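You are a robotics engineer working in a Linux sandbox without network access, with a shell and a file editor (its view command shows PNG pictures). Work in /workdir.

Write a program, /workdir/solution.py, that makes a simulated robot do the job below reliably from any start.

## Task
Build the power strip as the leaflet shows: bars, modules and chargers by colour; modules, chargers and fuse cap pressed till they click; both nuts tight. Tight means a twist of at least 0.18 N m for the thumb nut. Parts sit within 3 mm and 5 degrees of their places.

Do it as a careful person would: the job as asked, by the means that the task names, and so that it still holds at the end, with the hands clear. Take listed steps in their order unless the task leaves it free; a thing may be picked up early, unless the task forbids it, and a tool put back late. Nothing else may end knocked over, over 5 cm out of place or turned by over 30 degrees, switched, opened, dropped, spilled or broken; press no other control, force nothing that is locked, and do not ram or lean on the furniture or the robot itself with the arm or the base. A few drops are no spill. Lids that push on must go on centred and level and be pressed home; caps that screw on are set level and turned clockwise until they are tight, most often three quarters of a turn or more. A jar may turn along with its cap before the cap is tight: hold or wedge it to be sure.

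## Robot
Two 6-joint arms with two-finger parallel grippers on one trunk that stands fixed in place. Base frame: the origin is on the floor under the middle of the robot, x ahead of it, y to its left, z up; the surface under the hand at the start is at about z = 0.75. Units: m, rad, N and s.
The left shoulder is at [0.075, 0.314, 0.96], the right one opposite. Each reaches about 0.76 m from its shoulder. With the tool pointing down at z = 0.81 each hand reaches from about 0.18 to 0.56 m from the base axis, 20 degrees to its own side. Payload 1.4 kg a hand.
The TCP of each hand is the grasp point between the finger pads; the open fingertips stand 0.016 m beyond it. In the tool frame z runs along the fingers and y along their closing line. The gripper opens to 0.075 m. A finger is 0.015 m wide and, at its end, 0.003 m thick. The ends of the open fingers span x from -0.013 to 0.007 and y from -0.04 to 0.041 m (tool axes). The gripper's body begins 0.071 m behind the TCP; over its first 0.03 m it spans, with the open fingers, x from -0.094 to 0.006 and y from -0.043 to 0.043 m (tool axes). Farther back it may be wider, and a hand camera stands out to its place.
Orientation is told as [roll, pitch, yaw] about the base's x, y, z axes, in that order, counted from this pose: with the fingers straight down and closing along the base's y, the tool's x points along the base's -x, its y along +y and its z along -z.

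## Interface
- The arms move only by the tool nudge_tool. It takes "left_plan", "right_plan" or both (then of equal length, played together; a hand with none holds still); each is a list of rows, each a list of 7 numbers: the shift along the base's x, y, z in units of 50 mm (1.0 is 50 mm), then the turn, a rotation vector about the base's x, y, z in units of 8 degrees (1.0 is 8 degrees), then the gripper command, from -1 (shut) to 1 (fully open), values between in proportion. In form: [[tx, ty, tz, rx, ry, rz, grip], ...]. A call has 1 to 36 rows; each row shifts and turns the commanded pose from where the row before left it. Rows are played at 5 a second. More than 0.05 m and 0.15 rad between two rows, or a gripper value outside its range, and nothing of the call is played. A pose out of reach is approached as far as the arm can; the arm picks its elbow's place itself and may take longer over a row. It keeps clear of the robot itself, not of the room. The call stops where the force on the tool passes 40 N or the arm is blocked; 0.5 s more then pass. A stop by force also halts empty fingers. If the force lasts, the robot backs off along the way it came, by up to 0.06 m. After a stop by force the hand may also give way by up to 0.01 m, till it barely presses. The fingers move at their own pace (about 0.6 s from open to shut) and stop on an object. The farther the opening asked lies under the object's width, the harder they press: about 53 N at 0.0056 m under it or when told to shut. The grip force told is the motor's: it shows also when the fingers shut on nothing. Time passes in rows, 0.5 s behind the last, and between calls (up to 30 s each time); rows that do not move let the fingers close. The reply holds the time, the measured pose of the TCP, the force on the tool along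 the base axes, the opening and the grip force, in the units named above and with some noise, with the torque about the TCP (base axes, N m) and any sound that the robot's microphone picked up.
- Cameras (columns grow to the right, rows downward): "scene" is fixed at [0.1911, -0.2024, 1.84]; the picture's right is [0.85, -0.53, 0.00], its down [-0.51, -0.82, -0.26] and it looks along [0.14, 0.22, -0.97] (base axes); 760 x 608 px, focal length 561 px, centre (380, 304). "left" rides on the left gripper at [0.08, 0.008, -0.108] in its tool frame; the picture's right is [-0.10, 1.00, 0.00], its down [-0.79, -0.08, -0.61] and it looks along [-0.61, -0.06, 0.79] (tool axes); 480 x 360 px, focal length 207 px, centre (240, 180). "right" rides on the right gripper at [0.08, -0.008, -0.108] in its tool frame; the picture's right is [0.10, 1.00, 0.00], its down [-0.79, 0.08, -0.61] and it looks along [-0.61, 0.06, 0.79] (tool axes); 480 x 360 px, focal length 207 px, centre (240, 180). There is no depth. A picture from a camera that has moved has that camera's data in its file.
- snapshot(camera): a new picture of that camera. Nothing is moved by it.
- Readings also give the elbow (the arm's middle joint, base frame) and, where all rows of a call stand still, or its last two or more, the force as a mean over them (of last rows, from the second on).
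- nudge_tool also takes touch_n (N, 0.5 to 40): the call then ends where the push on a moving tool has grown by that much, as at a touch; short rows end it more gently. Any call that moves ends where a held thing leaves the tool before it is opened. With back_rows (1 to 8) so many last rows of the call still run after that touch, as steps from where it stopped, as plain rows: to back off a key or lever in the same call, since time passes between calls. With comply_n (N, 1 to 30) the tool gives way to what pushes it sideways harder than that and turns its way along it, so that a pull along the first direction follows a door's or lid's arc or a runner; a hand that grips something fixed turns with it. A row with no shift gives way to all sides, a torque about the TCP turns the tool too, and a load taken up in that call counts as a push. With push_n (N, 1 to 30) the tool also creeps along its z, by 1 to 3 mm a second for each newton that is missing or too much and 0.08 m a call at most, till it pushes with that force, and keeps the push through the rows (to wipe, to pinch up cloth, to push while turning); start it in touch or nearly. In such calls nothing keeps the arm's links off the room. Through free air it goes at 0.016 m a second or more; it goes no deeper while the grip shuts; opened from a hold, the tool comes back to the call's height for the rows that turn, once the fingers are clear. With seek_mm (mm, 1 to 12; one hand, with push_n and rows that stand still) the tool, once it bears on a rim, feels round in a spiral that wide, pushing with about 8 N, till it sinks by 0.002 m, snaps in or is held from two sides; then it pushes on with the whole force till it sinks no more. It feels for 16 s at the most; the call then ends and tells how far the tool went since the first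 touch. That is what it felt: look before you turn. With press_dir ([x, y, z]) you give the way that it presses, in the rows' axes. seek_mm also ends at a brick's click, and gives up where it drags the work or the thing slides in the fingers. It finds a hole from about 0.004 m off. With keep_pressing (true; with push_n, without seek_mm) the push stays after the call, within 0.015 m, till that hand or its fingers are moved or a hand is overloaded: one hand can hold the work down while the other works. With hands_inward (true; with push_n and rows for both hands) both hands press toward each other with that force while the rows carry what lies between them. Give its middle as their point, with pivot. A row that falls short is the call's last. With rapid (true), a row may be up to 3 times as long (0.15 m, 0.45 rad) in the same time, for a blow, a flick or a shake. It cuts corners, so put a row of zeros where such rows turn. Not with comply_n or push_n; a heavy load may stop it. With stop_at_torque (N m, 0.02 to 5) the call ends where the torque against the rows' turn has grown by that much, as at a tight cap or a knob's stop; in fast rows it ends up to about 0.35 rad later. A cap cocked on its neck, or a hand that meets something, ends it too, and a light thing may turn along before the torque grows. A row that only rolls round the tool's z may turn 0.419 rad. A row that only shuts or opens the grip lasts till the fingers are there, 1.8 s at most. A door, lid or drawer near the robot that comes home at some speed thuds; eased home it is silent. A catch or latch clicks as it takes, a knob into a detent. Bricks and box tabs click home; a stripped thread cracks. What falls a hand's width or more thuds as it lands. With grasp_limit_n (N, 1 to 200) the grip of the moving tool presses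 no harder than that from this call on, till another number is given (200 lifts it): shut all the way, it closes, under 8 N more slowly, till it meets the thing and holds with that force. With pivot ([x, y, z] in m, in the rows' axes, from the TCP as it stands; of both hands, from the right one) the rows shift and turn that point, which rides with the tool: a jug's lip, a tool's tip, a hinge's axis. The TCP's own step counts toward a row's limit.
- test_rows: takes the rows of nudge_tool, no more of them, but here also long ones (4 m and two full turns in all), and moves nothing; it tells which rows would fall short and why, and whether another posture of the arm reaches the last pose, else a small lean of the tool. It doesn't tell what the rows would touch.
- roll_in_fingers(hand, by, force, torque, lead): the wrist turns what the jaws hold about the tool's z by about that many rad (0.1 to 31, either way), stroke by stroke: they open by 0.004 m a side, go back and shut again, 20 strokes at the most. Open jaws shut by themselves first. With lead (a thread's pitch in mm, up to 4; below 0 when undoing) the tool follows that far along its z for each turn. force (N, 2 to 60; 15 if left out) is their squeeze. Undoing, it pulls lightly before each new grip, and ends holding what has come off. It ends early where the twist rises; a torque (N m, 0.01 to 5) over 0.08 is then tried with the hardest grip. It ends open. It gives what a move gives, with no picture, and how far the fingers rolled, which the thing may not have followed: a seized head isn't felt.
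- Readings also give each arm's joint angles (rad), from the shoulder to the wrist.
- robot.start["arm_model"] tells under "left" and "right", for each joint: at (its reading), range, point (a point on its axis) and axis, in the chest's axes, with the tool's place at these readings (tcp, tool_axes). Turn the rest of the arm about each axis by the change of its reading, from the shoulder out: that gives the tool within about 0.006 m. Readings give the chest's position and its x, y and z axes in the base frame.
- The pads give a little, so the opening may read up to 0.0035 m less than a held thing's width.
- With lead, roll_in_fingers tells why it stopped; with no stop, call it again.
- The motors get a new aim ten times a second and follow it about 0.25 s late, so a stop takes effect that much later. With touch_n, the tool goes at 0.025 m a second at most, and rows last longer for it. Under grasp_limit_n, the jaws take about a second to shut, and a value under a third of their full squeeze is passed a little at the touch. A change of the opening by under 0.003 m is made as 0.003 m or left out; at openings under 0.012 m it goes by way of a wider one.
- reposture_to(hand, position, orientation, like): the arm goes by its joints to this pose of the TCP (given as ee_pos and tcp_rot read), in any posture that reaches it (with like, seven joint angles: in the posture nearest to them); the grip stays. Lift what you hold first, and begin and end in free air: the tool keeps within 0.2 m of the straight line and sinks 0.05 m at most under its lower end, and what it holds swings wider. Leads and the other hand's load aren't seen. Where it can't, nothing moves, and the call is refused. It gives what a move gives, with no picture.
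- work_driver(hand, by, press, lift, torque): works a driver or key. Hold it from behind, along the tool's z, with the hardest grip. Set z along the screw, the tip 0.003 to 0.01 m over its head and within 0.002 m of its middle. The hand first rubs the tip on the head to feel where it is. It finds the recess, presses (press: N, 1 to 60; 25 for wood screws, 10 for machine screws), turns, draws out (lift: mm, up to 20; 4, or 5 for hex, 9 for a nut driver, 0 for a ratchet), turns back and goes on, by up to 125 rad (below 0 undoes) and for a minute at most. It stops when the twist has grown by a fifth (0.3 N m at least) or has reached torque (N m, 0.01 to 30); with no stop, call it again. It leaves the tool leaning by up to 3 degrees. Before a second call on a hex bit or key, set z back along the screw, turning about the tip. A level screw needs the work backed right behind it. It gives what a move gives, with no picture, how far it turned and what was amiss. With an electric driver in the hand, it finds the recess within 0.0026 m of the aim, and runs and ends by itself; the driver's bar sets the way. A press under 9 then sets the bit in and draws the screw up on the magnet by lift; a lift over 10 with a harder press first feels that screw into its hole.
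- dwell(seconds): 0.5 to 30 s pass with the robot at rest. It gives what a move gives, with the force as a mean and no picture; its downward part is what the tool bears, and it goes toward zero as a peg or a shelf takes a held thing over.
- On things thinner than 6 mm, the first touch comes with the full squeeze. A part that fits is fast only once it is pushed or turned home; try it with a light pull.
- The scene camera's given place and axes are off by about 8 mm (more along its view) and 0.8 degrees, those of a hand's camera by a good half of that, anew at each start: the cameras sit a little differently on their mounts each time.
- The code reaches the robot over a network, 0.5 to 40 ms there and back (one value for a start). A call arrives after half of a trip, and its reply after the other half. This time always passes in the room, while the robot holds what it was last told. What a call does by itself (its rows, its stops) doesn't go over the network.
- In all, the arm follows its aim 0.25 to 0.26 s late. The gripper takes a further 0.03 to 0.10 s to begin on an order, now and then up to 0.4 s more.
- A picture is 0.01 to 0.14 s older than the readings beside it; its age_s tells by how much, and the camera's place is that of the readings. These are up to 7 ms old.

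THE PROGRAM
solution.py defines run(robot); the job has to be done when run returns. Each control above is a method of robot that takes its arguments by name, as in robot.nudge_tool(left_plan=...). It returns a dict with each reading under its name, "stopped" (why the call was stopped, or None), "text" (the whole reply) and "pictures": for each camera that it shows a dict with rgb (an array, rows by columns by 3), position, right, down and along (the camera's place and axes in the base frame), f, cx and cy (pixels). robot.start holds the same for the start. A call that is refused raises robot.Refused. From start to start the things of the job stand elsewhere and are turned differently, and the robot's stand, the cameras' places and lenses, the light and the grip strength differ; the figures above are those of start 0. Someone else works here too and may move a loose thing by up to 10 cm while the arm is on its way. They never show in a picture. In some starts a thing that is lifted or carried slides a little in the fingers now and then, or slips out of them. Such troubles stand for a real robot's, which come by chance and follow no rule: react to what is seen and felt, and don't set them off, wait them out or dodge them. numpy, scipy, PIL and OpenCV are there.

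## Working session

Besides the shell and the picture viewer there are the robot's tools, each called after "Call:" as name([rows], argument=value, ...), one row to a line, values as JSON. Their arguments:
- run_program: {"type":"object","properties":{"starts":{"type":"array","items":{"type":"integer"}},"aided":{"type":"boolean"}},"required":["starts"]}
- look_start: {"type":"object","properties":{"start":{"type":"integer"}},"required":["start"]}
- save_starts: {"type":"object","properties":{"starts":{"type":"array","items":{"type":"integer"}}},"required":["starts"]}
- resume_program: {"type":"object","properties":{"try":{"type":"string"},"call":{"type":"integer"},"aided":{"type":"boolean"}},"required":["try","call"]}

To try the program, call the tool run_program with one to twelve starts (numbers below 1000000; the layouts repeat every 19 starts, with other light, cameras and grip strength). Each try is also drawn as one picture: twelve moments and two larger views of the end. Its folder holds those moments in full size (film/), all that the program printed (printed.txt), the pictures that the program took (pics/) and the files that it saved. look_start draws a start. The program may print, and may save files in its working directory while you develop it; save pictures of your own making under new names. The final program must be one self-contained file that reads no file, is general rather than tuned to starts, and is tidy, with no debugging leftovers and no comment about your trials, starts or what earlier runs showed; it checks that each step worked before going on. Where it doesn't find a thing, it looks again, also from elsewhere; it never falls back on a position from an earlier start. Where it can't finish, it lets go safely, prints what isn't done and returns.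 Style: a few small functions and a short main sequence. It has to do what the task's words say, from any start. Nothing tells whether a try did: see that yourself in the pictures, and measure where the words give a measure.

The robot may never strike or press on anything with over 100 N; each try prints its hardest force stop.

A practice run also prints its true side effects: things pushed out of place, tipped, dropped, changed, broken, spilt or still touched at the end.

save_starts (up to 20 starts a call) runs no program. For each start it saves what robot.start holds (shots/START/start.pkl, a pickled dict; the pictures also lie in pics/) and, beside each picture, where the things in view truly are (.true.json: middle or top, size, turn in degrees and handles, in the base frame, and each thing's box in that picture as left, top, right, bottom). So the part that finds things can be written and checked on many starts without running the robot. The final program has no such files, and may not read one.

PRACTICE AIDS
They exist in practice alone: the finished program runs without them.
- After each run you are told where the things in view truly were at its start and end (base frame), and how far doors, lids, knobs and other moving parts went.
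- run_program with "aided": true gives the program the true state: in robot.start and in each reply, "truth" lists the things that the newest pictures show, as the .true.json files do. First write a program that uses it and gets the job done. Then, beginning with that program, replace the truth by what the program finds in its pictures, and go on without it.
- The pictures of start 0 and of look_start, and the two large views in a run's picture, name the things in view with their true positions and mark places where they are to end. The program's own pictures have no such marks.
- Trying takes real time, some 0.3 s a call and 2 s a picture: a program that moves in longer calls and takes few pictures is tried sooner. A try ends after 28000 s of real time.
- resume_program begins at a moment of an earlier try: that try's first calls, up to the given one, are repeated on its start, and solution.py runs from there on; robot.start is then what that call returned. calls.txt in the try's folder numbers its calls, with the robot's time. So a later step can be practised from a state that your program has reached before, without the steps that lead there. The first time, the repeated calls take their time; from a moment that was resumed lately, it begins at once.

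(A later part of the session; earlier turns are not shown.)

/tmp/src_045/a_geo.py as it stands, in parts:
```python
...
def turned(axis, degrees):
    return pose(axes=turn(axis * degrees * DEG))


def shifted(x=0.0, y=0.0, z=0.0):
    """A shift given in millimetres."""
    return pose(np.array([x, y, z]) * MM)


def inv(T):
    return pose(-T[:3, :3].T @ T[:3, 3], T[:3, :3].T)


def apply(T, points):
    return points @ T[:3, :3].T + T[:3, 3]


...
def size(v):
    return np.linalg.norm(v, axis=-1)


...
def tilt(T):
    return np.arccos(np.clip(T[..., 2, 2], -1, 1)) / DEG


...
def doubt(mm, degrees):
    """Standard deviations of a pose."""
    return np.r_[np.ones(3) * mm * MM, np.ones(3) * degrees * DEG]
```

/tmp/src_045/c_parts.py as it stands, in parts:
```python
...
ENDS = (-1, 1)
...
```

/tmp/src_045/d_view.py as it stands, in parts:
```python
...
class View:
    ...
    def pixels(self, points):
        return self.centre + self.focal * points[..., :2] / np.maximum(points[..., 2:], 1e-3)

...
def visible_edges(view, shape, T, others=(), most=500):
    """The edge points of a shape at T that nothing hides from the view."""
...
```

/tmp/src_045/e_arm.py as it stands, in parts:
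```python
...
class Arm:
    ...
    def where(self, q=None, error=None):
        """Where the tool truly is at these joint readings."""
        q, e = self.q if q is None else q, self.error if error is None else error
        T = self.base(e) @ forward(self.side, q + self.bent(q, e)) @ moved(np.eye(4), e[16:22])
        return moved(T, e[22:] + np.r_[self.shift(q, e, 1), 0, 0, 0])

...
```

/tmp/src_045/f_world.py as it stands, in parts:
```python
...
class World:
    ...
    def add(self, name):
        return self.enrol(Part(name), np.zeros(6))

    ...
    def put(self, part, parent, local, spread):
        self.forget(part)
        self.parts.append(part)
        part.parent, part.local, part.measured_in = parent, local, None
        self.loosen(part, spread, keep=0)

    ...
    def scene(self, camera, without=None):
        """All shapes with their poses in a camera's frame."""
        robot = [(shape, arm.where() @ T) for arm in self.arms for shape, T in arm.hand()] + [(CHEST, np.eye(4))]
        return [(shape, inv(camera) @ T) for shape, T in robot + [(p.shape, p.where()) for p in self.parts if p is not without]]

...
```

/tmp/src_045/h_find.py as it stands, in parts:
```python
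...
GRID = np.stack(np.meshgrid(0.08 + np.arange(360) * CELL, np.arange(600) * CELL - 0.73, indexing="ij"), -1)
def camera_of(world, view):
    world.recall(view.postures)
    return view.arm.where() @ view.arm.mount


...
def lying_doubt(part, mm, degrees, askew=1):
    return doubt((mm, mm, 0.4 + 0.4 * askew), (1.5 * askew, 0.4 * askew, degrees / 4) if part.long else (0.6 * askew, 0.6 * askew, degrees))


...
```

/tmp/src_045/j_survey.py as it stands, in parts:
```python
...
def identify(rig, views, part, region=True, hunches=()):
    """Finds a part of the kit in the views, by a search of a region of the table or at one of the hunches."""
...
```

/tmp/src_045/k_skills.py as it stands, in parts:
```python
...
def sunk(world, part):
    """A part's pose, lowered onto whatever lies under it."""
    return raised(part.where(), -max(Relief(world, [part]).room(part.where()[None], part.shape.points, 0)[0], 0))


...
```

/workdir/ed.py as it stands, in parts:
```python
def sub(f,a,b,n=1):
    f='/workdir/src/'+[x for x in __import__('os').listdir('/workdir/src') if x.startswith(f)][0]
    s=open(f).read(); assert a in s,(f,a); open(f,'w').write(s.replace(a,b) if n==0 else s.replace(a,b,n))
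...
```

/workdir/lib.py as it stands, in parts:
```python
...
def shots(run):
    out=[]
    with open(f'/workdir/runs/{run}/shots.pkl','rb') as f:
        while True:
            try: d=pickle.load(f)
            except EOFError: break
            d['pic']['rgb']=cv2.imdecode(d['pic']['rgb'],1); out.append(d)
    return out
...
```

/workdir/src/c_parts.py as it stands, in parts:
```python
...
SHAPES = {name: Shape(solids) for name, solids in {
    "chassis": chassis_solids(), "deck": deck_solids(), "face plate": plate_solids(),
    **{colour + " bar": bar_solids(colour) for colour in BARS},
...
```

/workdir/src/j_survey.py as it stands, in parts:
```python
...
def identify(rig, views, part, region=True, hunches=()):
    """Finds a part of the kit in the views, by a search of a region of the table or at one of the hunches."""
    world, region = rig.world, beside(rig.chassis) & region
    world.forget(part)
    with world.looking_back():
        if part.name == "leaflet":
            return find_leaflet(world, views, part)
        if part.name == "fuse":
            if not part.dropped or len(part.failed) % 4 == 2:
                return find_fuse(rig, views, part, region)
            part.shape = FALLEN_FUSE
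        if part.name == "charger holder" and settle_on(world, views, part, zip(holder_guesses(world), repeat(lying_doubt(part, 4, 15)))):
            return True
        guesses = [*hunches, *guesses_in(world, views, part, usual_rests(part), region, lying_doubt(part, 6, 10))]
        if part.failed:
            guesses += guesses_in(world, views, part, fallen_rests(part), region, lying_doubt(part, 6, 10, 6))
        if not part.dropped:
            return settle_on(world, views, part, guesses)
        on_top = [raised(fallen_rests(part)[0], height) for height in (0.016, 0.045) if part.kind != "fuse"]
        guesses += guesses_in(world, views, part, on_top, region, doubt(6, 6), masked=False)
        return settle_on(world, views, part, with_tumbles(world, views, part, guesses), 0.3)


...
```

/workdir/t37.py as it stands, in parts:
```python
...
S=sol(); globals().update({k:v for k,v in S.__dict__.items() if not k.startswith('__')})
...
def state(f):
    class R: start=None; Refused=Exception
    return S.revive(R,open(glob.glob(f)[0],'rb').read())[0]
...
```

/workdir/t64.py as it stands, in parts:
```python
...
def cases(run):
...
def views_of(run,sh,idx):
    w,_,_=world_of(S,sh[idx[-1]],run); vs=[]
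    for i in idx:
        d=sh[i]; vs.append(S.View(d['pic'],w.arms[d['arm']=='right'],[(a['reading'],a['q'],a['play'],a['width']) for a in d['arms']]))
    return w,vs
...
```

View /workdir/v/a.png

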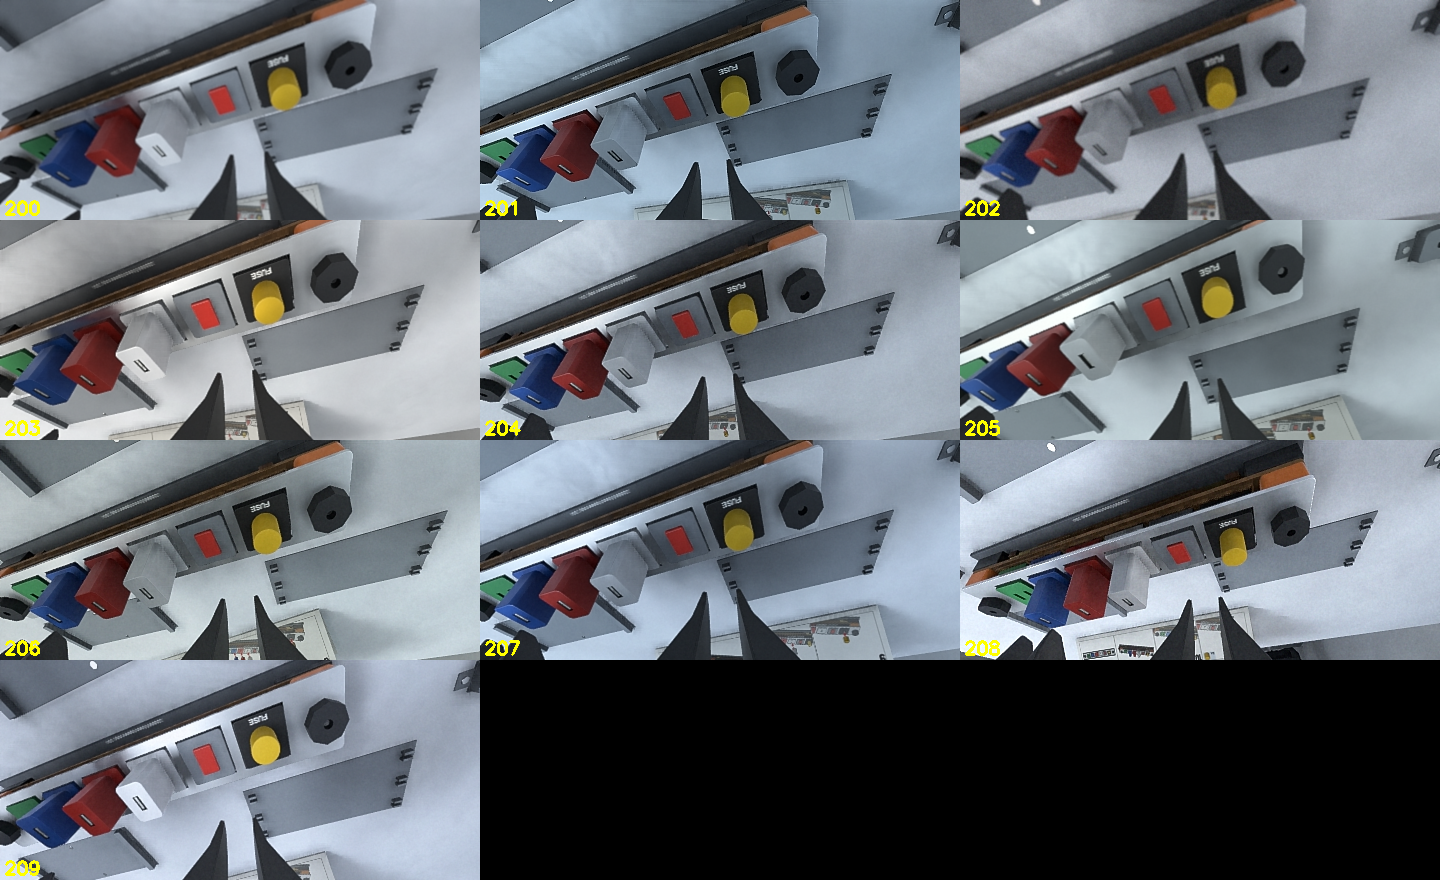

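```bash
cd /workdir && ./st 045_start202 'install red charger' 100 '^see|shot|miss|route|KEEP|^#' 140 | sed '/install blue/,$d' | cut -c1-110 | head -70; ./st 045_start204 'install deck' 200 'shot|miss|route|KEEP|^#|^ *off' 140 | grep -v -E 'see .*(chassis|bar|plate|module|block)' | head -70
```

```text
===== install red charger
way red charger 3.1315 [(1, 3276, 2)] 2 2
 TRUE red charger est [368.4 -307.6 784.6] 93.1 true None
 TRUE red charger est [369.5 -308.1 814.2] 92.5 true None
in hand [-0.5 -0.3 -0.8 0.7 0.4 0.4] 0.0208
 off 40.3 [0.1 0.4 24.9 -0. -0.1 0. ] [0. 0.] False [0.3 0. 0.4]
 off 24.5 [1.2 -0.8 16.1 -0.2 -0.4 -0.4] [0. 0.] False [1.7 0.8 -1. ]
 off 15.9 [-0.7 -0.4 15.6 0.1 0.3 0.3] [0. 0.] False [1.9 1. 2.6]
 off 15.7 [-0.7 -0.3 22.4 -0.2 -0.1 -0. ] [-0. 0.] True [0.2 0.8 -0.7]
 off 22.3 [-0.5 -0.6 19.4 0.1 0.2 0.1] [-0. 0.] False [0.8 1.3 -0.1]
 off 19.4 [-0.7 0.7 17.2 0.4 0.2 0.1] [-0. 0.] False [1. 0.3 0. ]
 off 17.3 [-0.6 0.3 15.6 0.4 0.3 0.1] [-0. 0.] False [0.7 -0.1 0.7]
 off 15.9 [0.2 0. 15.9 0.2 0.2 -0.1] [-0. 0.] False [-0.2 0. 2.1]
 off 15.9 [0.3 -0.9 20.9 -0.1 -0. -0. ] [0. -0.4] True [-1.4 -1.3 0.2]
 off 20.7 [-0.4 0.9 17.9 0.5 0.2 -0. ] [0. -0.4] False [0.9 0.5 0.1]
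 off 18.2 [-1.1 0.5 16.2 0.3 0.3 -0. ] [0. -0.4] False [0.1 0.1 0.8]
 off 16.2 [-0.5 0.7 15.7 0.4 0.2 0.1] [0. -0.4] False [0.1 1. 2.2]
 off 15.8 [0.6 -0.2 21.4 -0.1 -0. -0. ] [0.3 0.4] True [-0.7 -0.4 -0.3]
 off 21.2 [-0.2 0.7 18.6 0.4 0.3 0. ] [0.3 0.4] False [-0.2 0.1 -0.3]
 off 18.6 [0.3 0.7 15.7 0.3 0.1 0. ] [0.3 0.4] False [0. -0.2 -0.5]
 off 15.9 [0.2 0.6 15.8 0.3 0.1 -0. ] [0.3 0.4] False [0.1 -0.1 2.3]
 off 16.0 [0.5 -1.8 19.7 -0.3 -0.1 -0.1] [-0.6 -0.1] True [-2.1 -2.8 -0.4]
 off 18.3 [-0.1 1. 15. 0.5 0.2 -0. ] [-0.6 -0.1] False [0.8 -0.6 1.3]
 off 15.9 [-0.6 1.3 15.9 0.7 0.3 0. ] [-0.6 -0.1] False [1.5 0.4 3.3]
 off 15.9 [2. -2.8 18.2 -0.3 -0.2 0.1] [0.6 -0.4] True [-0.4 0. -1.4]
 off 18.0 [-0.4 1.2 16.7 0.6 0.3 -0.1] [0.6 -0.4] False [-0.9 -0.2 -0.9]
 off 16.9 [-0.5 0.9 16.1 0.6 0.4 0.3] [0.6 -0.4] False [0.9 0.7 0.4]
 off 16.0 [-0.7 0.5 15.9 0.4 0.4 0. ] [0.6 -0.4] False [0.3 0. 1.9]
 off 16.0 [-0.3 0.3 22.2 0.1 0.1 -0. ] [-0.2 0.8] True [-0.3 -0.2 -0.8]
 off 22.1 [0.2 2.6 20.6 0.7 0.1 -0.1] [-0.2 0.8] False [-0.2 -0.8 -0.5]
 off 20.7 [-1.2 0.9 18.8 0.1 0.4 -0. ] [-0.2 0.8] False [0.7 0. -0.2]
 off 18.7 [0.2 0.9 16.2 0. 0. 0.1] [-0.2 0.8] False [1.1 0.4 -0.2]
 off 16.2 [-0.5 0.6 16.1 0. 0.2 0. ] [-0.2 0.8] False [0.8 -0.3 2.8]
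 off 16.0 [0.9 -2.1 21.9 -0.3 -0.1 -0.2] [-0.4 -0.8] True [-0.1 -0.2 -0.8]
 off 20.7 [0.2 -0.6 18.2 0.1 0.2 -0.2] [-0.4 -0.8] False [0.6 1.5 -0.5]
 off 18.6 [-0.8 -0.2 16.3 0.5 0.4 0.2] [-0.4 -0.8] False [-0.1 0.7 0.4]
 off 16.5 [-1.4 -0.3 15.8 0.3 0.4 0. ] [-0.4 -0.8] False [-0.5 0. 0.4]
 off 15.9 [-1.2 -0.4 15.9 0.5 0.3 0. ] [-0.4 -0.8] False [0.6 -0.7 3. ]
 off 15.9 [1. -1. 21.4 0.1 0. 0.1] [0.9 0.3] True [-1.4 0.1 -1.7]
 off 21.1 [0. 2.1 19.5 0.7 0.6 -0. ] [0.9 0.3] False [-0.2 0.2 -0.8]
 off 19.8 [0.8 1.4 17.7 0.3 0.2 -0.1] [0.9 0.3] False [2.2 1.5 0.4]
 off 17.5 [0.5 0.8 15.8 0.5 0.5 0.3] [0.9 0.3] False [0.8 0.8 1.8]
 off 16.0 [1. 0.8 15.8 0.3 0.2 -0. ] [0.9 0.3] False [0.3 -1.2 0.5]
 off 16.1 [0.9 0.6 16. 0.4 0.3 0.1] [0.9 0.3] False [0.6 -0.5 2.7]
 off 16.1 [-0.2 1.4 24.4 0.3 0.3 -0. ] [-0.9 0.4] True [0. -1.5 -0.8]
 off 24.1 [-1.1 1.5 18.9 0.2 0.3 -0.1] [-0.9 0.4] False [-0.1 -0.1 0.3]
 off 18.8 [-0.4 0.3 16. 0.1 0.1 0.1] [-0.9 0.4] False [0.9 -0.1 2.7]
 off 16.1 [-0.8 0.3 16.1 0.1 0.1 -0. ] [-0.9 0.4] False [1.6 -0.1 4.4]
 off 16.1 [1. -1.9 18.6 -0.2 -0.2 0. ] [0.5 -1. ] True [-0.5 0.5 -0.7]
 off 18.3 [-0. -0.4 16.3 0.1 0.1 0.1] [0.5 -1. ] False [0.2 -0.2 0.4]
 off 16.3 [0.4 -1.2 12.9 0.2 0.1 -0. ] [0.5 -1. ] False [-0.8 -0.3 0.1]
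 off [0.6 -0.5 10.1 0.5 0.2 0.1]
PRESSED True 22 [0.5 -0.6 0.3 0. -0.3 0.2]
PLACED red charger True [-0.2 -1. 1. -0. 0.4 0.7]
 TRUE red charger est [385.1 -49.2 826.3] 94.2 true None
 TRUE chassis est [384.5 -24.3 785.4] -86.5 true None
===== install deck
way deck 3.8795 [(1, 158, 1)] 1 2
see right deck 500 0.84 False [-0.2 -0.4 -0.3 0.4 0.1 -0. ]
see right deck 500 0.82 False [-0. 0.4 -0.1 0.1 0. -0.1]
see right deck 500 0.82 False [-0.1 -0. -0.1 -0.2 0.1 0. ]
 TRUE deck est [578.9 -283. 766.3] -88.7 true None
see right deck 500 0.84 False [-0. -0.3 -0.2 0. 0.1 0.3]
 TRUE deck est [576.7 -283.5 790.8] -88.6 true None
in hand [1.1 -0.1 5.4 -0.3 -0.1 0.2] 0.0549
TROUBLE deck: the arm was stopped
discover deck [0.58, 0.56, 0.28, 0.27, 0.21]
discover deck [0.58, 0.28, 0.22, 0.21, 0.16]
see right deck 500 0.29 False [0. 0. 0. 0. 0. 0.]
see right deck 500 0.22 False [0. 0. 0. 0. 0. 0.]
guess deck [453.6 -92.2 820.4] [0. 0. 1.] 0.1885
see right deck 500 0.22 False [0. 0. 0. 0. 0. 0.]
see right deck 500 0.48 False [0. 0. 0. 0. 0. 0.]
see right deck 500 0.13 False [0. 0. 0. 0. 0. 0.]
see right deck 500 0.22 False [0. 0. 0. 0. 0. 0.]
guess deck [453.6 -92.2 820.4] [0. 0. 1.] 0.1678
see right deck 500 0.43 False [0. 0. 0. 0. 0. 0.]
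see right deck 500 0.47 False [0. 0. 0. 0. 0. 0.]
see right deck 500 0.61 False [-5.9 -9.2 21.5 32. -21.3 1.7]
see right deck 500 0.16 False [0. 0. 0. 0. 0. 0.]
guess deck [453.6 -92.2 820.4] [0. 0. 1.] 0.323
see right deck 500 0.43 False [0. 0. 0. 0. 0. 0.]
see right deck 500 0.38 False [0. 0. 0. 0. 0. 0.]
see right deck 500 0.34 False [0. 0. 0. 0. 0. 0.]
see right deck 500 0.43 False [0. 0. 0. 0. 0. 0.]
guess deck [480. -107.5 762. ] [0. 0. 1.] 0.3975
see right deck 500 0.46 False [0. 0. 0. 0. 0. 0.]
see right deck 500 0.32 False [0. 0. 0. 0. 0. 0.]
see right deck 500 0.37 False [0. 0. 0. 0. 0. 0.]
see right deck 500 0.49 False [0. 0. 0. 0. 0. 0.]
guess deck [497.5 -107.5 762. ] [0. 0. 1.] 0.4101
see right deck 500 0.5 False [-1.7 0.4 -4.1 3.4 3.2 2. ]
see right deck 500 0.39 False [0. 0. 0. 0. 0. 0.]
see right deck 500 0.38 False [0. 0. 0. 0. 0. 0.]
see right deck 500 0.48 False [0. 0. 0. 0. 0. 0.]
guess deck [485. -105. 750.] [0. 0. 1.] 0.4203
discover deck [0.57, 0.55, 0.28, 0.27, 0.22]
discover deck [0.55, 0.28, 0.22, 0.22, 0.22]
see right deck 500 0.29 False [0. 0. 0. 0. 0. 0.]
see left deck 500 0.24 False [0. 0. 0. 0. 0. 0.]
guess deck [453.6 -92.2 820.4] [0. 0. 1.] 0.1914
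see right deck 500 0.22 False [0. 0. 0. 0. 0. 0.]
see left deck 500 0.38 False [0. 0. 0. 0. 0. 0.]
see right deck 500 0.48 False [0. 0. 0. 0. 0. 0.]
see left deck 500 0.36 False [0. 0. 0. 0. 0. 0.]
guess deck [453.6 -92.2 820.4] [0. 0. 1.] 0.236
see right deck 500 0.43 False [0. 0. 0. 0. 0. 0.]
see left deck 500 0.34 False [0. 0. 0. 0. 0. 0.]
see right deck 500 0.47 False [0. 0. 0. 0. 0. 0.]
see left deck 500 0.53 False [5.4 -10.8 17.7 34.1 7.7 -3.3]
guess deck [453.6 -92.2 820.4] [0. 0. 1.] 0.3511
see right deck 500 0.43 False [0. 0. 0. 0. 0. 0.]
see right deck 500 0.38 False [0. 0. 0. 0. 0. 0.]
see left deck 500 0.46 False [0. 0. 0. 0. 0. 0.]
see right deck 500 0.34 False [0. 0. 0. 0. 0. 0.]
guess deck [480. -107.5 762. ] [0. 0. 1.] 0.4064
see right deck 500 0.46 False [0. 0. 0. 0. 0. 0.]
see right deck 500 0.32 False [0. 0. 0. 0. 0. 0.]
see left deck 500 0.46 False [0. 0. 0. 0. 0. 0.]
see right deck 500 0.37 False [0. 0. 0. 0. 0. 0.]
guess deck [497.5 -107.5 762. ] [0. 0. 1.] 0.4018
see right deck 500 0.48 False [0. 0. 0. 0. 0. 0.]
see right deck 500 0.4 False [0. 0. 0. 0. 0. 0.]
see right deck 500 0.41 False [0. 0. 0. 0. 0. 0.]
see left deck 500 0.56 False [-5.2 3.1 -6.2 7.2 0.1 -0.6]
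guess deck [485. -105. 750.] [0. 0. 1.] 0.4203
```

```bash
cd /workdir && cat src/h_find.py; cat t66.py t37.py
```

```text
# ---------------------------------------------------------------- finding things

CELL, BLANK = 2.5 * MM, 0.9
GRID = np.stack(np.meshgrid(0.08 + np.arange(360) * CELL, np.arange(600) * CELL - 0.73, indexing="ij"), -1)


def camera_of(world, view):
    world.recall(view.postures)
    return view.arm.where() @ view.arm.mount


def uncovered(view, scene, margin):
    """A mask of the pixels that lie clear of the scene's shapes."""
    mask = np.ones(view.extent[::-1], np.uint8)
    for shape, T in scene:
        points = apply(T, shape.points)
        pixels = np.int32(view.pixels(points).round())
        for index in np.unique(shape.owner[points[:, 2] > 0.02]):
            cv2.fillConvexPoly(mask, cv2.convexHull(pixels[(shape.owner == index) & (points[:, 2] > 0.02)]), 0)
    return cv2.erode(mask, np.ones((2 * margin + 1,) * 2))


def clarity(world, view, points):
    """Pixels of a grid of points in a view, and how well it shows them."""
    camera = camera_of(world, view)
    if view.free is None:
        free = uncovered(view, [(shape, inv(view.arm.mount) @ T) for shape, T in view.arm.hand()], 8)
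        free[int(0.8 * len(free)):] = 0
        view.free = np.minimum(cv2.distanceTransform(np.pad(free, 1), cv2.DIST_L2, 3)[1:-1, 1:-1] / 20, 1) ** 2
    local = apply(np.float32(inv(camera)), np.float32(points))
    pixels = np.float32(view.pixels(local))
    shown = cv2.remap(view.free, pixels, None, cv2.INTER_LINEAR) * (local[..., 2] > 0.03)
    return pixels, np.float32(shown * np.maximum((camera[2, 3] - points[..., 2]) * 0.25 / (local ** 2).sum(-1), 0) ** 3)


def features(image):
    """Brightness, tint and the strength of sharp edges."""
    slope = np.hypot(*[cv2.Sobel(image[..., 0], -1, k, 1 - k) for k in (0, 1)]) / 4
    return np.dstack([0.6 * (image[..., 0] - BLANK), image[..., 1:] / (image[..., :1] + 0.15), 0.25 * np.tanh(np.maximum(slope - 0.015, 0) * 14)])


def overview(world, views, height, masks=None):
    """The views' features laid onto a level plane; nil where none shows it, and where the masks cover it."""
    points = np.dstack([GRID, np.full(GRID.shape[:2], height)])
    total, weights = 0, 1e-3
    for view in views:
        pixels, weight = clarity(world, view, points)
        open_weight = weight * (cv2.remap(masks[view], pixels, None, cv2.INTER_NEAREST) if masks else 1)
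        total = total + features(cv2.remap(view.image, pixels, None, cv2.INTER_LINEAR)) * open_weight[..., None]
        weights = weights + (0.9 * open_weight + 0.1 * weight)[..., None]
    return total / weights


def stamp(shape, rest, height):
    """How a resting shape shows in an overview, with a rim of table, and a weight for each cell as last channel."""
    reach = int(size(apply(rest, shape.corners)[:, :2]).max() / CELL) + 8
    cells = np.stack(np.meshgrid(*[np.arange(-reach, reach + 0.1, 0.5) * CELL] * 2, indexing="ij"), -1)
    layers = []
    for slope in disc(0.9, 6):
        eye = pose([*slope, height + 1]) @ DOWN
        rays = apply(inv(eye), np.c_[cells.reshape(-1, 2), np.full(cells[..., 0].size, height)])
        hits = [shape.cast(inv(eye) @ rest, some) for some in np.array_split(rays, reach // 3)]
        depth, solid = [np.concatenate(column).reshape(cells.shape[:2]) for column in zip(*hits)]
        level = np.minimum(*[np.abs(depth - np.roll(depth, step, (0, 1))) for step in ENDS]) < 0.1 * MM
        colours = np.where(depth[..., None] < 9, shape.colours[solid] * (0.65 + 0.35 * level[..., None]), BLANK)
        layer = cv2.GaussianBlur(np.float32(np.dstack([colours @ OPPONENT.T, depth < 9])), (0, 0), 0.8)[::2, ::2]
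        layers.append(np.dstack([features(layer[..., :3]), layer[..., 3]]))
    image = np.mean(layers, 0)
    image[..., -1] += cv2.dilate(np.float32(image[..., -1] > 0.4), np.ones((9, 9))) * 0.4
    return image


def likely_poses(world, views, shape, rest, region=True, masks=None):
    """The poses at which the views look most like the resting shape, each after its score."""
    levels = apply(rest, shape.body)[:, 2]
    height = levels.max() - (0.5 if np.ptp(shape.body, axis=0)[1] < 5 * MM else 0.1) * np.ptp(levels)
    image, pattern = overview(world, views, height, masks), stamp(shape, rest, height)
    if np.ptp(shape.colours[0]) > 0.2:
        image[..., ::3] *= 0.25
        pattern[..., ::3] *= 0.25
    middle = len(pattern) // 2
    symmetric = (np.abs(pattern - pattern[::-1, ::-1]).sum((0, 1)) < 0.2 * np.abs(pattern).sum((0, 1)) + 1).all()
    best, best_yaw = np.zeros((2, *image.shape[:2]), np.float32)
    spectra = fft.rfft2(np.roll([*cv2.split(image), (image ** 2).sum(2)], middle, (1, 2)))
    for yaw in np.arange(0, 180 if symmetric else 360, np.clip(300 / middle - 2.5, 2, 15)):
        spin = cv2.getRotationMatrix2D((middle, middle), yaw, 1)
        *wanted, weight = [cv2.warpAffine(channel, spin, channel.shape) for channel in cv2.split(pattern)]
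        weight /= weight.sum()
        tint = (wanted * weight).sum((1, 2), keepdims=True)
        means = fft.irfft2(spectra * fft.rfft2(weight, best.shape).conj())
        match = fft.irfft2((spectra[:-1] * fft.rfft2((wanted - tint) * weight, best.shape).conj()).sum(0))
        scatter = means[-1] - (means[:-1] ** 2).sum(0) + (weight * (wanted - tint) ** 2).sum()
        score = 2 * match / (scatter + ((means[:-1] - tint) ** 2).sum(0)) * region
        best_yaw[score > best], best = yaw, np.maximum(best, score)
    peaks = np.argwhere((best > 0) & (best == cv2.dilate(best, np.ones((9, 9)))))
    peaks = peaks[np.argsort(-best[tuple(peaks.T)])[:20]]
    return [(best[i, j], pose([*GRID[i, j], 0]) @ turned(Z, best_yaw[i, j]) @ rest) for i, j in peaks]


def lying(shape, axes=np.eye(4), height=0.0):
    """The pose of a shape so turned that rests this many millimetres over the table."""
    return pose(Z * (TABLE + height * MM - apply(axes, shape.corners)[:, 2].min())) @ axes


def lying_doubt(part, mm, degrees, askew=1):
    return doubt((mm, mm, 0.4 + 0.4 * askew), (1.5 * askew, 0.4 * askew, degrees / 4) if part.long else (0.6 * askew, 0.6 * askew, degrees))


def usual_rests(part):
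    upright = np.eye(4)
    ways = {"chassis": [(upright, 2)], "deck": [(upright, 12)], "plate": [(upright, 12)], "fuse": [(upright, 3)],
            "bar": [(upright, 1.5), (turned(X, 90), 0)], "charger": [(upright, 4), (turned(Y, 90), 0)]}
    return [lying(part.shape, *way) for way in ways.get(part.kind, [(upright, 0)])]


def fallen_rests(part):
    """The further ways in which a part may come to lie once it has been moved."""
    flat, side, end = (np.eye(4), 0), (turned(X, 90), 0), (turned(Y, 90), 0)
    ways = {"bar": [(turned(X, 90), 8)], "deck": [flat], "plate": [flat], "charger": [side], "module": [side, end], "block": [side, end],
            "nut": [(turned(Y, 90) @ turned(Z, 22.5), 0)]}
    return [lying(part.shape, *way) for way in ways.get(part.kind, [end])]


def best_views(world, views, points):
    return sorted(views, key=lambda view: -(clarity(world, view, points[None])[1] ** 0.2).mean())


def agreement(world, views, part, count):
    """Fits a part to the views that show it best, and tells how well its edges and colours are borne out."""
    views, shares, votes = best_views(world, views, apply(part.where(), part.shape.corners))[:count + 2], [], [np.zeros((0, 2))]
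    for view in views:
        world.recall(view.postures)
        share = world.see(view.arm, view, part)
        shares += [] if share is None else [share]
        if len(shares) == count or (len(shares) >= 2 and max(shares) < 0.35):
            break
    for view in views if sum(shares) > 0.5 else []:
        camera = camera_of(world, view)
        votes.append(colour_votes(view, part.shape, inv(camera) @ part.where(), world.scene(camera, part)))
    return sum(shares) / max(len(shares), min(2, len(views))) * colour_fit(np.vstack(votes))


def overlaps(world, part, T):
    """Tells whether a part at this pose would lie within the table or another thing."""
    middle, margin = apply(T, part.shape.body.mean(0)), np.ptp(part.shape.body, axis=0).min() / 3
    inner = [(apply(inv(other.where()), middle), other.shape.body) for other in world.parts if other is not part]
    sunken = apply(T, part.shape.corners)[:, 2].min() < TABLE - 7 * MM
    return sunken or any(((point > body.min(0) - margin) & (point < body.max(0) + margin)).all() for point, body in inner)


def settle_on(world, views, part, guesses, record=0.5):
    """Puts a part where the best of the guesses, each a pose and its doubt, leads; it counts as not found if none fits the views."""
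    world.forget(part)
    before = best = world.saved()
    for T, spread in guesses:
        world.restore(before)
        world.put(part, None, T, spread)
        share = agreement(world, views, part, 4) - 0.01 * (spread[4] / DEG - 0.6)
        note("guess", part.name, T[:3, 3] * 1e3, T[2, :3], share)  #D
        if share > record and not (part.dropped and overlaps(world, part, part.where())):
            record, best = share, world.saved()
    world.restore(best)
    return part in world.parts


def unknown(world, views, margin=1):
    return {view: uncovered(view, world.scene(camera_of(world, view)), margin) for view in views}


def guesses_in(world, views, part, rests, region, spread, masked=True):
    """Guesses at where a part lies in one of these ways."""
    masks, poses = masked and unknown(world, views), []
    for rest in rests:
        found = [guess for guess in likely_poses(world, views, part.shape, rest, region, masks) if not overlaps(world, part, guess[1])]
        poses += [T for score, T in found[:5] if score > max(found[0][0] - 0.15, 0.07)]
        note("discover", part.name, [round(float(g[0]), 2) for g in found[:5]])  #D
    return [(other, spread) for T in poses for other in lookalikes(part, T)]


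def lookalikes(part, T):
    """A pose, and those that are easily mistaken for it."""
    if part.kind == "bar" and (T[2, 2] > 0.5 or T[2, 3] < TABLE + 3 * MM):
        return [pose([*T[:2, 3], 0]) @ turned(Z, heading(T[:3, 0])) @ rest for rest in usual_rests(part)]
    yaws = (0,) if part.long else (0, 180) if T[2, 2] < 0.5 else (0, 90) if part.kind == "module" else (0,)
    middle = pose(apply(T, part.shape.body.mean(0)))
    return [middle @ turned(Z, yaw) @ inv(middle) @ T for yaw in yaws]


TUMBLES = [turned(Z, yaw) @ turned(axis, tilt) for axis, tilt, yaws in
           ((X, 0, 180), (X, 45, 360), (Y, 45, 360), (X, 90, 180), (Y, 90, 180)) for yaw in range(0, yaws, yaws // 6)]
FLIPS = [turned(X, roll) @ turned(Z, yaw) for roll in (0, 180) for yaw in (0, 90)]


def support(sights, shape, T):
    """By how much the edges that bear a pose out outweigh those that are missing."""
    seen = [(visible_edges(view, shape, frame @ T, others), frame @ T) for view, frame, others in sights]
    return sum(edges.weight.sum() * (edges.scores(shown[None], 1.0)[0] - 0.3) for edges, shown in seen if len(edges.points))


def tumbled(world, views, part, place):
    """A guess at how a small part lies that may be turned any way about a place. A block is alike from above and below."""
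    middle = pose(part.shape.middle)
    poses, views = [pose(place) @ inv(middle)], best_views(world, views, place + part.shape.corners - part.shape.middle)[:3]
    sights = [(view, inv(camera_of(world, view)), world.scene(camera_of(world, view), part)) for view in views]
    for turns, spread in ((TUMBLES, doubt(7, 13)), (FLIPS, doubt(2.5, 5))):
        poses = [best_guess(sights, part.shape, T @ middle @ axes @ inv(middle), np.diag(spread ** 2)) for T in poses for axes in turns]
        poses = sorted(poses, key=lambda T: -support(sights, part.shape, T))[:3]
    return poses[0] @ middle @ turned(X, 180 * (part.kind == "block" and tilt(poses[0]) > 90)) @ inv(middle), doubt(1.5, 3)


def with_tumbles(world, views, part, guesses):
    """Some guesses and, for each of their places, the best of all ways to lie there. The fuse is too slim for that."""
    places = [apply(T, part.shape.middle) for T, _ in guesses if part.kind != "fuse"]
    return guesses + [tumbled(world, views, part, place) for k, place in enumerate(places) if all(size(place - p) > 0.018 for p in places[:k])]


def find_leaflet(world, views, leaflet):
    """Adds the leaflet, which stands behind the work, as an obstacle."""
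    foot, behind = SHAPES["leaflet foot"], GRID[..., 0] - max(part.where()[0, 3] for part in world.parts if part.long)
    found = likely_poses(world, views, foot, lying(foot), (behind > 0.03) & (behind < 0.22), unknown(world, views, 4))
    for score, T in [guess for guess in found if abs(guess[1][0, 0]) > 0.8][:1]:
        note("discover", "leaflet", [round(float(score), 2)])  #D
        world.put(leaflet, None, T @ turned(Z, 0 if T[0, 0] > 0 else 180) @ shifted(-4), doubt(1, 1))


def beside(chassis):
    """The cells where parts may lie: not far in front of the chassis, where the table ends."""
    return GRID[..., 0] > chassis.where()[0, 3] - 0.21


# stage-1 identify on 041 drops
from t64 import *
class R: pass
last=None
for run,name,call,idx,tr in cases(sys.argv[1]):
    if SHAPES[name].high[0]>0.06 or len(idx)<4 or not tr or (sys.argv[2:] and not re.search(sys.argv[2],name)): continue
    if run!=last: sh=shots(run); last=run
    old=state(f'runs/{run}/state_{call}_trouble.pkl'); L=[a.held for a in old.arms if a.held][0].where()
    w,vs=views_of(run,sh,idx[:4]); part=w.add(name); t=true_of(sh,idx[:4],name,tr[0]['centre']) or tr[0]; c=np.array(t['centre'])
    rig=R(); rig.world=w; rig.chassis=[p for p in w.parts if p.name=='chassis'][0]; rig.kit=[next((p for p in w.parts if p.name==n),None) for n in KIT]
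    w.put(part,None,L,doubt(1,1)); L=sunk(w,part); part.dropped=True; part.failed=[np.eye(4)]
    G=[]; S.note=lambda *a:(G.append(round(float(a[-1]),2)),name=='fuse' and sys.argv[3:] and print(*a)) if a[0]=='guess' else None
    t0=time.time(); ok=identify(rig,vs,part,size(GRID-L[:2,3])<.14,[(L,doubt(m,m)) for m in (2,5,10)]); T=part.where()
    print(run[-3:],name,call,ok,'moved',round(size(L[:2,3]-c[:2])*1e3),'err',((apply(T,(part.shape.low+part.shape.high)/2)-c)*1e3).round(),'tilt',round(tilt(T)),'true',t['tilt'],'yaw',round(heading(T[:3,0])),t['yaw'],sorted(G)[::-1][:3],len(G),round(time.time()-t0),flush=True)
    if sys.argv[3:]:
        ims=[]
        for i,v in zip(idx,vs):
            F=inv(camera_of(w,v))@T; px=v.pixels(apply(F,part.shape.middle)); im=np.asarray(sh[i]['pic']['rgb'])
            im=cv2.resize(cv2.getRectSubPix(im,(80,80),tuple(map(float,px))),None,fx=4,fy=4,interpolation=cv2.INTER_CUBIC)
            E=visible_edges(v,part.shape,F,w.scene(camera_of(w,v),part))
            for p in v.pixels(apply(F,E.points)): cv2.circle(im,tuple(np.int32((p-px+40)*4)),1,(255,0,0),-1)
            ims.append(im)
        ALL=globals().get('ALL',[])+[np.hstack(ims)]; cv2.imwrite('v/a.png',np.vstack(ALL)[...,::-1])
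from lib import *
import sys,glob
S=sol(); globals().update({k:v for k,v in S.__dict__.items() if not k.startswith('__')})
np.set_printoptions(precision=3,suppress=True)
def state(f):
    class R: start=None; Refused=Exception
    return S.revive(R,open(glob.glob(f)[0],'rb').read())[0]
if __name__=='__main__':
  rig=state('runs/034_start81/state_224_trouble.pkl'); w=rig.world
  part=[p for p in w.parts if p.name=='deck'][0]
  print(part.where(), rig.chassis.where())
  G=Grasps(part); h=part.where()@G.taken; g=rig.chassis.where()@seats(part)[0]@G.held
  R=Relief(w,[part])
  for a in w.arms:
    c0=reach_costs(a,h,.015); c1=reach_costs(a,g,.045)
    print(a.name,np.isfinite(c0).sum(),np.isfinite(c1).sum(),np.isfinite(c0+c1).sum(), a.error[6:12]/DEG, a.error[:3]*1e3)
    for i in np.flatnonzero(np.isfinite(c0))[::12]:
        print(i,G.widths[i],c0[i],c1[i],crowd_costs(R,h[[i]],G.widths[[i]]),crowd_costs(R,g[[i]],G.widths[[i]]),(a.joints_for(h[i])/DEG).round(),(a.joints_for(g[i])/DEG).round())
```

```bash
cd /workdir && ./st 045_start204 'install deck' 900 'miss|route|^ *off|^see|guess|discover| lag ' 140 | sed '/install black/,$d' | tr '\n' ';' | cut -c1-2500; ls runs/045_start204/*trouble* runs/044_start162/*trouble*
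```

```text
===== install deck;way deck 3.8795 [(1, 158, 1)] 1 2;#244 shot 132 right;#247 shot 133 right;#251 shot 134 right; TRUE deck est [578.9 -283. 766.3] -88.7 true None;#255 shot 135 right; TRUE deck est [576.7 -283.5 790.8] -88.6 true None;in hand [1.1 -0.1 5.4 -0.3 -0.1 0.2] 0.0549;TROUBLE deck: the arm was stopped;KEEP 257 trouble RSS 322 cpu 69;#261 shot 136 right;#263 shot 137 right;#265 shot 138 right;#267 shot 139 right;#269 shot 140 right;#271 shot 141 right;#274 shot 142 left;#276 shot 143 left;#279 shot 144 right;#281 shot 145 right;#284 shot 146 left;#286 shot 147 left;#288 shot 148 left;#290 shot 149 left;#292 shot 150 left;#294 shot 151 left;TROUBLE deck: it was not found;KEEP 294 trouble RSS 322 cpu 91;#297 shot 152 right;#299 shot 153 right;#301 shot 154 right;#304 shot 155 left;way deck 12.0479 [(1, 892, 1)] 1 2;#307 shot 156 right;TROUBLE deck: it is not where it was;KEEP 307 trouble RSS 322 cpu 99;#309 shot 157 right;#311 shot 158 right;#313 shot 159 right;#315 shot 160 right;way deck 19.922 [(1, 898, 1)] 1 2;#317 shot 161 right;#319 shot 162 right;#321 shot 163 right; TRUE deck est [487.3 -107.2 768.9] -87.2 true None;#325 shot 164 right; TRUE deck est [484.7 -107.8 791.9] -87.1 true None;in hand [1.7 0. 0.9 0.1 0.5 -0.1] 0.0039;KEEP 327 over deck RSS 322 cpu 109;#328 shot 165 left;#329 shot 166 right;#330 shot 167 right;#331 shot 168 left;#333 shot 169 right;#334 shot 170 left;#336 shot 171 right;#337 shot 172 left;#339 shot 173 right;#340 shot 174 left;#342 shot 175 right;#343 shot 176 left;#345 shot 177 right;#346 shot 178 left;#350 shot 179 right;#351 shot 180 left;PRESSED False 4 [-0.2 -0.8 0.1 -0.5 -0.2 -0.1];#354 shot 181 right;#355 shot 182 left;PLACED deck True [0.1 -0.8 -0.5 -0.3 -0.2 -0.2]; TRUE deck est [434.7 -76.7 782. ] -87.2 true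 None; TRUE chassis est [435.4 -76.6 785.4] -87.0 true None;KEEP 355 deck RSS 322 cpu 116;
runs/044_start162/state_153_trouble.pkl
runs/044_start162/state_232_trouble.pkl
runs/044_start162/state_465_trouble.pkl
runs/044_start162/state_502_trouble.pkl
runs/044_start162/state_539_trouble.pkl
runs/044_start162/state_575_trouble.pkl
runs/044_start162/state_587_trouble.pkl
runs/044_start162/state_624_trouble.pkl
runs/044_start162/state_62_trouble.pkl
runs/044_start162/state_662_trouble.pkl
runs/044_start162/state_670_trouble.pkl
runs/044_start162/state_685_trouble.pkl
runs/044_start162/state_765_trouble.pkl
runs/045_start204/state_257_trouble.pkl
runs/045_start204/state_294_trouble.pkl
runs/045_start204/state_307_trouble.pkl
runs/045_start204/state_613_trouble.pkl
```

```bash
cd /workdir && export OMP_NUM_THREADS=1 && cat t64.py && cat > t71.py <<'EOF'
# identify on dropped long parts
from t64 import *
class R: pass
C=[(r,n,c,i,t[0] if t else None) for r,n,c,i,t in cases('044') if n in('deck','face plate')]+[('045_start204','deck',257,list(range(136,152)),None)]
ALL=[]
for run,name,call,idx,t in C:
    if len(idx)<4 or (sys.argv[1:] and not re.search(sys.argv[1],run)): continue
    sh=shots(run)
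    old=state(f'runs/{run}/state_{call}_trouble.pkl'); L=[a.held for a in old.arms if a.held][0].where()
    w,vs=views_of(run,sh,idx[:4]); part=w.add(name)
    rig=R(); rig.world=w; rig.chassis=[p for p in w.parts if p.name=='chassis'][0]
    w.put(part,None,L,doubt(1,1)); L=sunk(w,part); part.failed=[np.eye(4)]
    G=[]; S.note=lambda *a:G.append(round(float(a[-1]),2)) if a[0]=='guess' else None
    t0=time.time(); ok=identify(rig,vs,part,size(GRID-L[:2,3])<.16,[(L,doubt(m,m)) for m in (2,5,10)]); T=part.where()
    print(run[-3:],name,call,ok,(apply(T,(part.shape.low+part.shape.high)/2)*1e3).round(),'tilt',round(tilt(T)),'true',t and (t['centre'],t['tilt']),sorted(G)[::-1][:3],len(G),round(time.time()-t0),flush=True)
    ims=[]
    for i,v in zip(idx[:3],vs):
        F=inv(camera_of(w,v))@T; im=np.asarray(sh[i]['pic']['rgb']).copy()
        E=visible_edges(v,part.shape,F,w.scene(camera_of(w,v),part))
        for p in v.pixels(apply(F,E.points)): im[int(round(p[1])),int(round(p[0]))]=(255,0,0)
        ims.append(im)
    ALL+=[np.hstack(ims)]; cv2.imwrite('v/a.png',np.vstack(ALL)[...,::-1]); del sh
EOF
timeout 550 python3 t71.py
```

```text
# stage-1 data from 041: tumbled() started at the true place + noise
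from t37 import *
import re,time,ast
S.note=lambda *a:None
def cases(run):
  for d in sorted(glob.glob('runs/'+run+'*')):
    for t in open(d+'/log.txt').read().split('===== install ')[1:]:
        L=t.split('\n'); k=[i for i,l in enumerate(L) if l.startswith('DROP')]
        if not k: continue
        tr=[ast.literal_eval(l.split(' true ')[1]) for l in L[k[0]:] if 'TRUE '+L[0] in l and not l.endswith('None')]
        j=[i for i,l in enumerate(L) if l.startswith('KEEP') and 'trouble' in l and i>k[0]][0]
        idx=[]
        for l in L[j:]:
            if ' shot ' in l: idx.append(int(l.split()[2]))
            if l.startswith(('discover','guess','way')): break
        yield d[5:],L[0],int(L[j].split()[1]),idx,tr
def views_of(run,sh,idx):
    w,_,_=world_of(S,sh[idx[-1]],run); vs=[]
    for i in idx:
        d=sh[i]; vs.append(S.View(d['pic'],w.arms[d['arm']=='right'],[(a['reading'],a['q'],a['play'],a['width']) for a in d['arms']]))
    return w,vs
def true_of(sh,idx,name,near):
    for i in idx[::-1]:
        m=sorted([t for t in sh[i]['truth'] or [] if S._nm(t['name'])==name],key=lambda t:size(np.array(t['centre'])-near))
        if m: return m[0]
if __name__=='__main__':
  last=None
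  for run,name,call,idx,tr in cases(sys.argv[1]):
    if SHAPES[name].high[0]>0.06 or len(idx)<4 or not tr: continue
    if run!=last: sh=shots(run); last=run
    w,vs=views_of(run,sh,idx[:4]); part=w.add(name); t=true_of(sh,idx[:4],name,tr[0]['centre']) or tr[0]
    c=np.array(t['centre']); w.put(part,None,pose(c),doubt(1,1)); vs=best_views(w,vs,part)[:3]; w.forget(part)
    t0=time.time(); T=tumbled(w,vs,part,c+[.004,-.004,0]); t1=time.time()-t0
    w.put(part,None,T,doubt(1.5,3)); a=agreement(w,vs,part,3); T=part.where()
    print(run[-3:],name,call,'err',((apply(T,(part.shape.low+part.shape.high)/2)-c)*1e3).round(),'tilt',round(np.arccos(T[2,2])/DEG),'true',t['tilt'],'yaw',round(heading(T[:3,0])),t['yaw'],'agree',round(a,2),round(t1),flush=True)
152 deck 351 True [455.  22. 762.] tilt 15 true ([0.456, 0.021, 0.763], 19) [0.73, 0.52, 0.18] 5 6
153 deck 315 True [599. -94. 764.] tilt 4 true ([0.596, -0.097, 0.765], 5) [0.74, 0.72, 0.42] 5 6
156 deck 309 True [476.  66. 767.] tilt 1 true ([0.476, 0.073, 0.766], 1) [0.78, 0.76, 0.17] 5 6
161 deck 277 True [ 580. -110.  767.] tilt 0 true ([0.58, -0.105, 0.766], 0) [0.74, 0.71, 0.14] 5 6
161 face plate 529 True [417.  15. 764.] tilt 3 true ([0.416, 0.019, 0.763], 6) [0.82, 0.74, 0.69] 13 7
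162 face plate 465 False [432.  25. 752.] tilt 0 true ([0.423, 0.11, 0.76], 16) [0.36, 0.35, 0.33] 13 6
165 deck 371 True [ 481. -147.  767.] tilt 0 true ([0.48, -0.147, 0.766], 0) [0.75, 0.73, 0.66] 5 6
165 face plate 590 True [304. -22. 756.] tilt 12 true ([0.304, -0.023, 0.759], 14) [0.83, 0.65, 0.65] 13 5
166 face plate 563 True [ 330. -109.  764.] tilt 0 true ([0.333, -0.112, 0.764], 0) [0.92, 0.89, 0.87] 13 6
168 deck 2632 True [552. -67. 761.] tilt 11 true ([0.549, -0.065, 0.762], 15) [0.6, 0.54, 0.38] 5 6
204 deck 257 False [ 483. -107.  757.] tilt 5 true None [0.42, 0.42, 0.42] 6 8
```

```bash
cd /workdir && export OMP_NUM_THREADS=1 && timeout 550 python3 t71.py '162|204'
```

```text
162 face plate 465 False [432.  25. 752.] tilt 0 true ([0.423, 0.11, 0.76], 16) [0.36, 0.35, 0.33] 13 7
204 deck 257 False [ 483. -107.  757.] tilt 5 true None [0.42, 0.42, 0.42] 6 7
```

View /workdir/v/a.png

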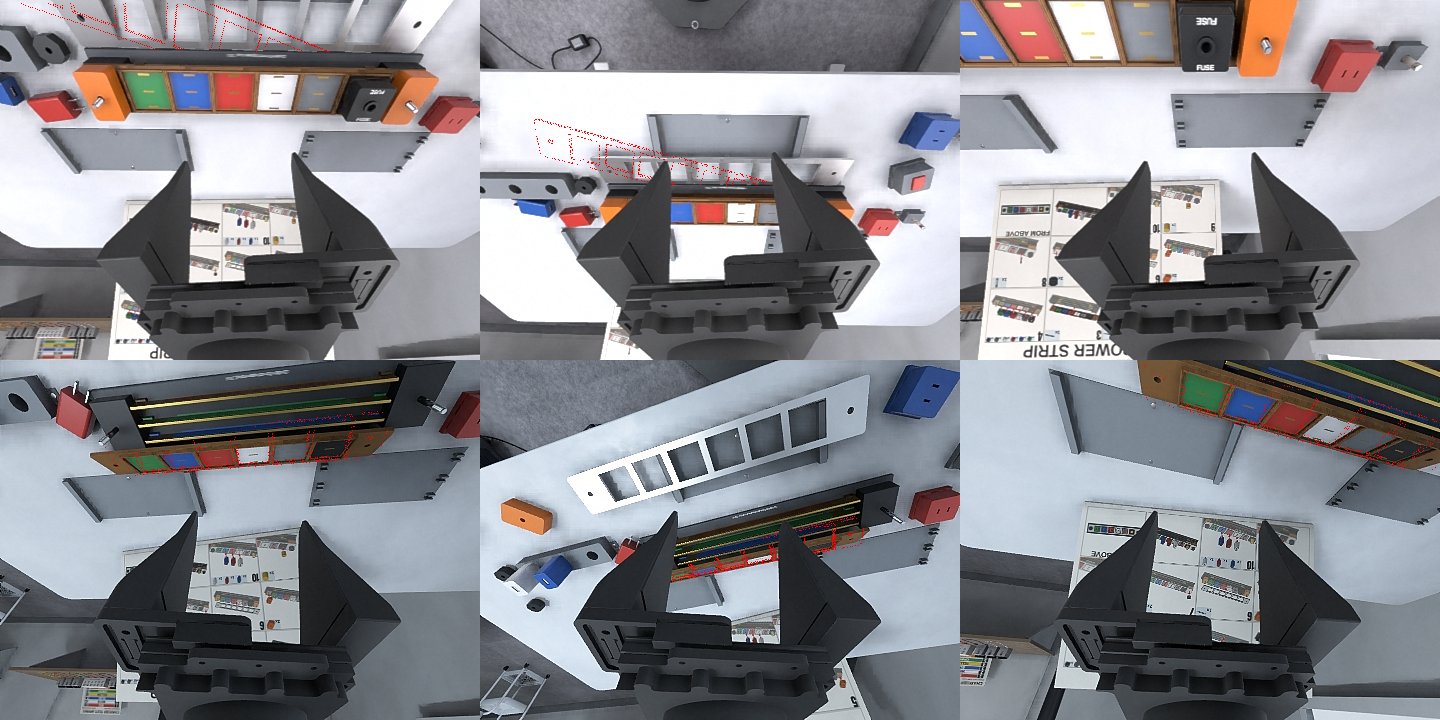

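```bash
cd /workdir && export OMP_NUM_THREADS=1 && python3 - <<'EOF'
from ed import *
sub('h','''def best_views(''','''def leaning_on(chassis, part):
    """Guesses at a board that has slid off the chassis and leans on its side."""
    places = product(range(-75, 76, 25), ENDS, ((64, 10, 12), (52, 19, 33))) if part.kind in ("deck", "plate") else []
    return [(chassis.where() @ shifted(x, side * y, z) @ turned(X, -side * roll), doubt((5, 9, 3), (1, 8, 1))) for x, side, (y, z, roll) in places]


def best_views(''')
sub('j','''lying_doubt(part, 6, 10, 6))
''','''lying_doubt(part, 6, 10, 6)) + leaning_on(rig.chassis, part)
''')
EOF
timeout 550 python3 t71.py; sed -n '/^def lying_doubt/,+2p' src/h_find.py
```

```text
152 deck 351 True [455.  22. 762.] tilt 15 true ([0.456, 0.021, 0.763], 19) [0.73, 0.69, 0.58] 33 14
153 deck 315 True [599. -94. 764.] tilt 4 true ([0.596, -0.097, 0.765], 5) [0.74, 0.72, 0.69] 33 16
156 deck 309 True [476.  66. 767.] tilt 1 true ([0.476, 0.073, 0.766], 1) [0.78, 0.76, 0.61] 33 15
161 deck 277 True [ 580. -110.  767.] tilt 0 true ([0.58, -0.105, 0.766], 0) [0.74, 0.71, 0.37] 33 14
161 face plate 529 True [417.  15. 764.] tilt 3 true ([0.416, 0.019, 0.763], 6) [0.82, 0.77, 0.77] 41 18
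162 face plate 465 True [421. 118. 757.] tilt 14 true ([0.423, 0.11, 0.76], 16) [0.56, 0.54, 0.54] 41 14
165 deck 371 True [ 481. -147.  767.] tilt 0 true ([0.48, -0.147, 0.766], 0) [0.75, 0.73, 0.66] 33 14
165 face plate 590 True [304. -22. 756.] tilt 12 true ([0.304, -0.023, 0.759], 14) [0.83, 0.65, 0.65] 41 14
166 face plate 563 True [ 330. -109.  764.] tilt 0 true ([0.333, -0.112, 0.764], 0) [0.92, 0.89, 0.87] 41 17
168 deck 2632 True [552. -67. 761.] tilt 11 true ([0.549, -0.065, 0.762], 15) [0.6, 0.54, 0.47] 33 16
204 deck 257 True [ 487. -106.  770.] tilt 35 true None [0.7, 0.7, 0.7] 34 15
def lying_doubt(part, mm, degrees, askew=1):
    return doubt((mm, mm, 0.4 + 0.4 * askew), (1.5 * askew, 0.4 * askew, degrees / 4) if part.long else (0.6 * askew, 0.6 * askew, degrees))
```

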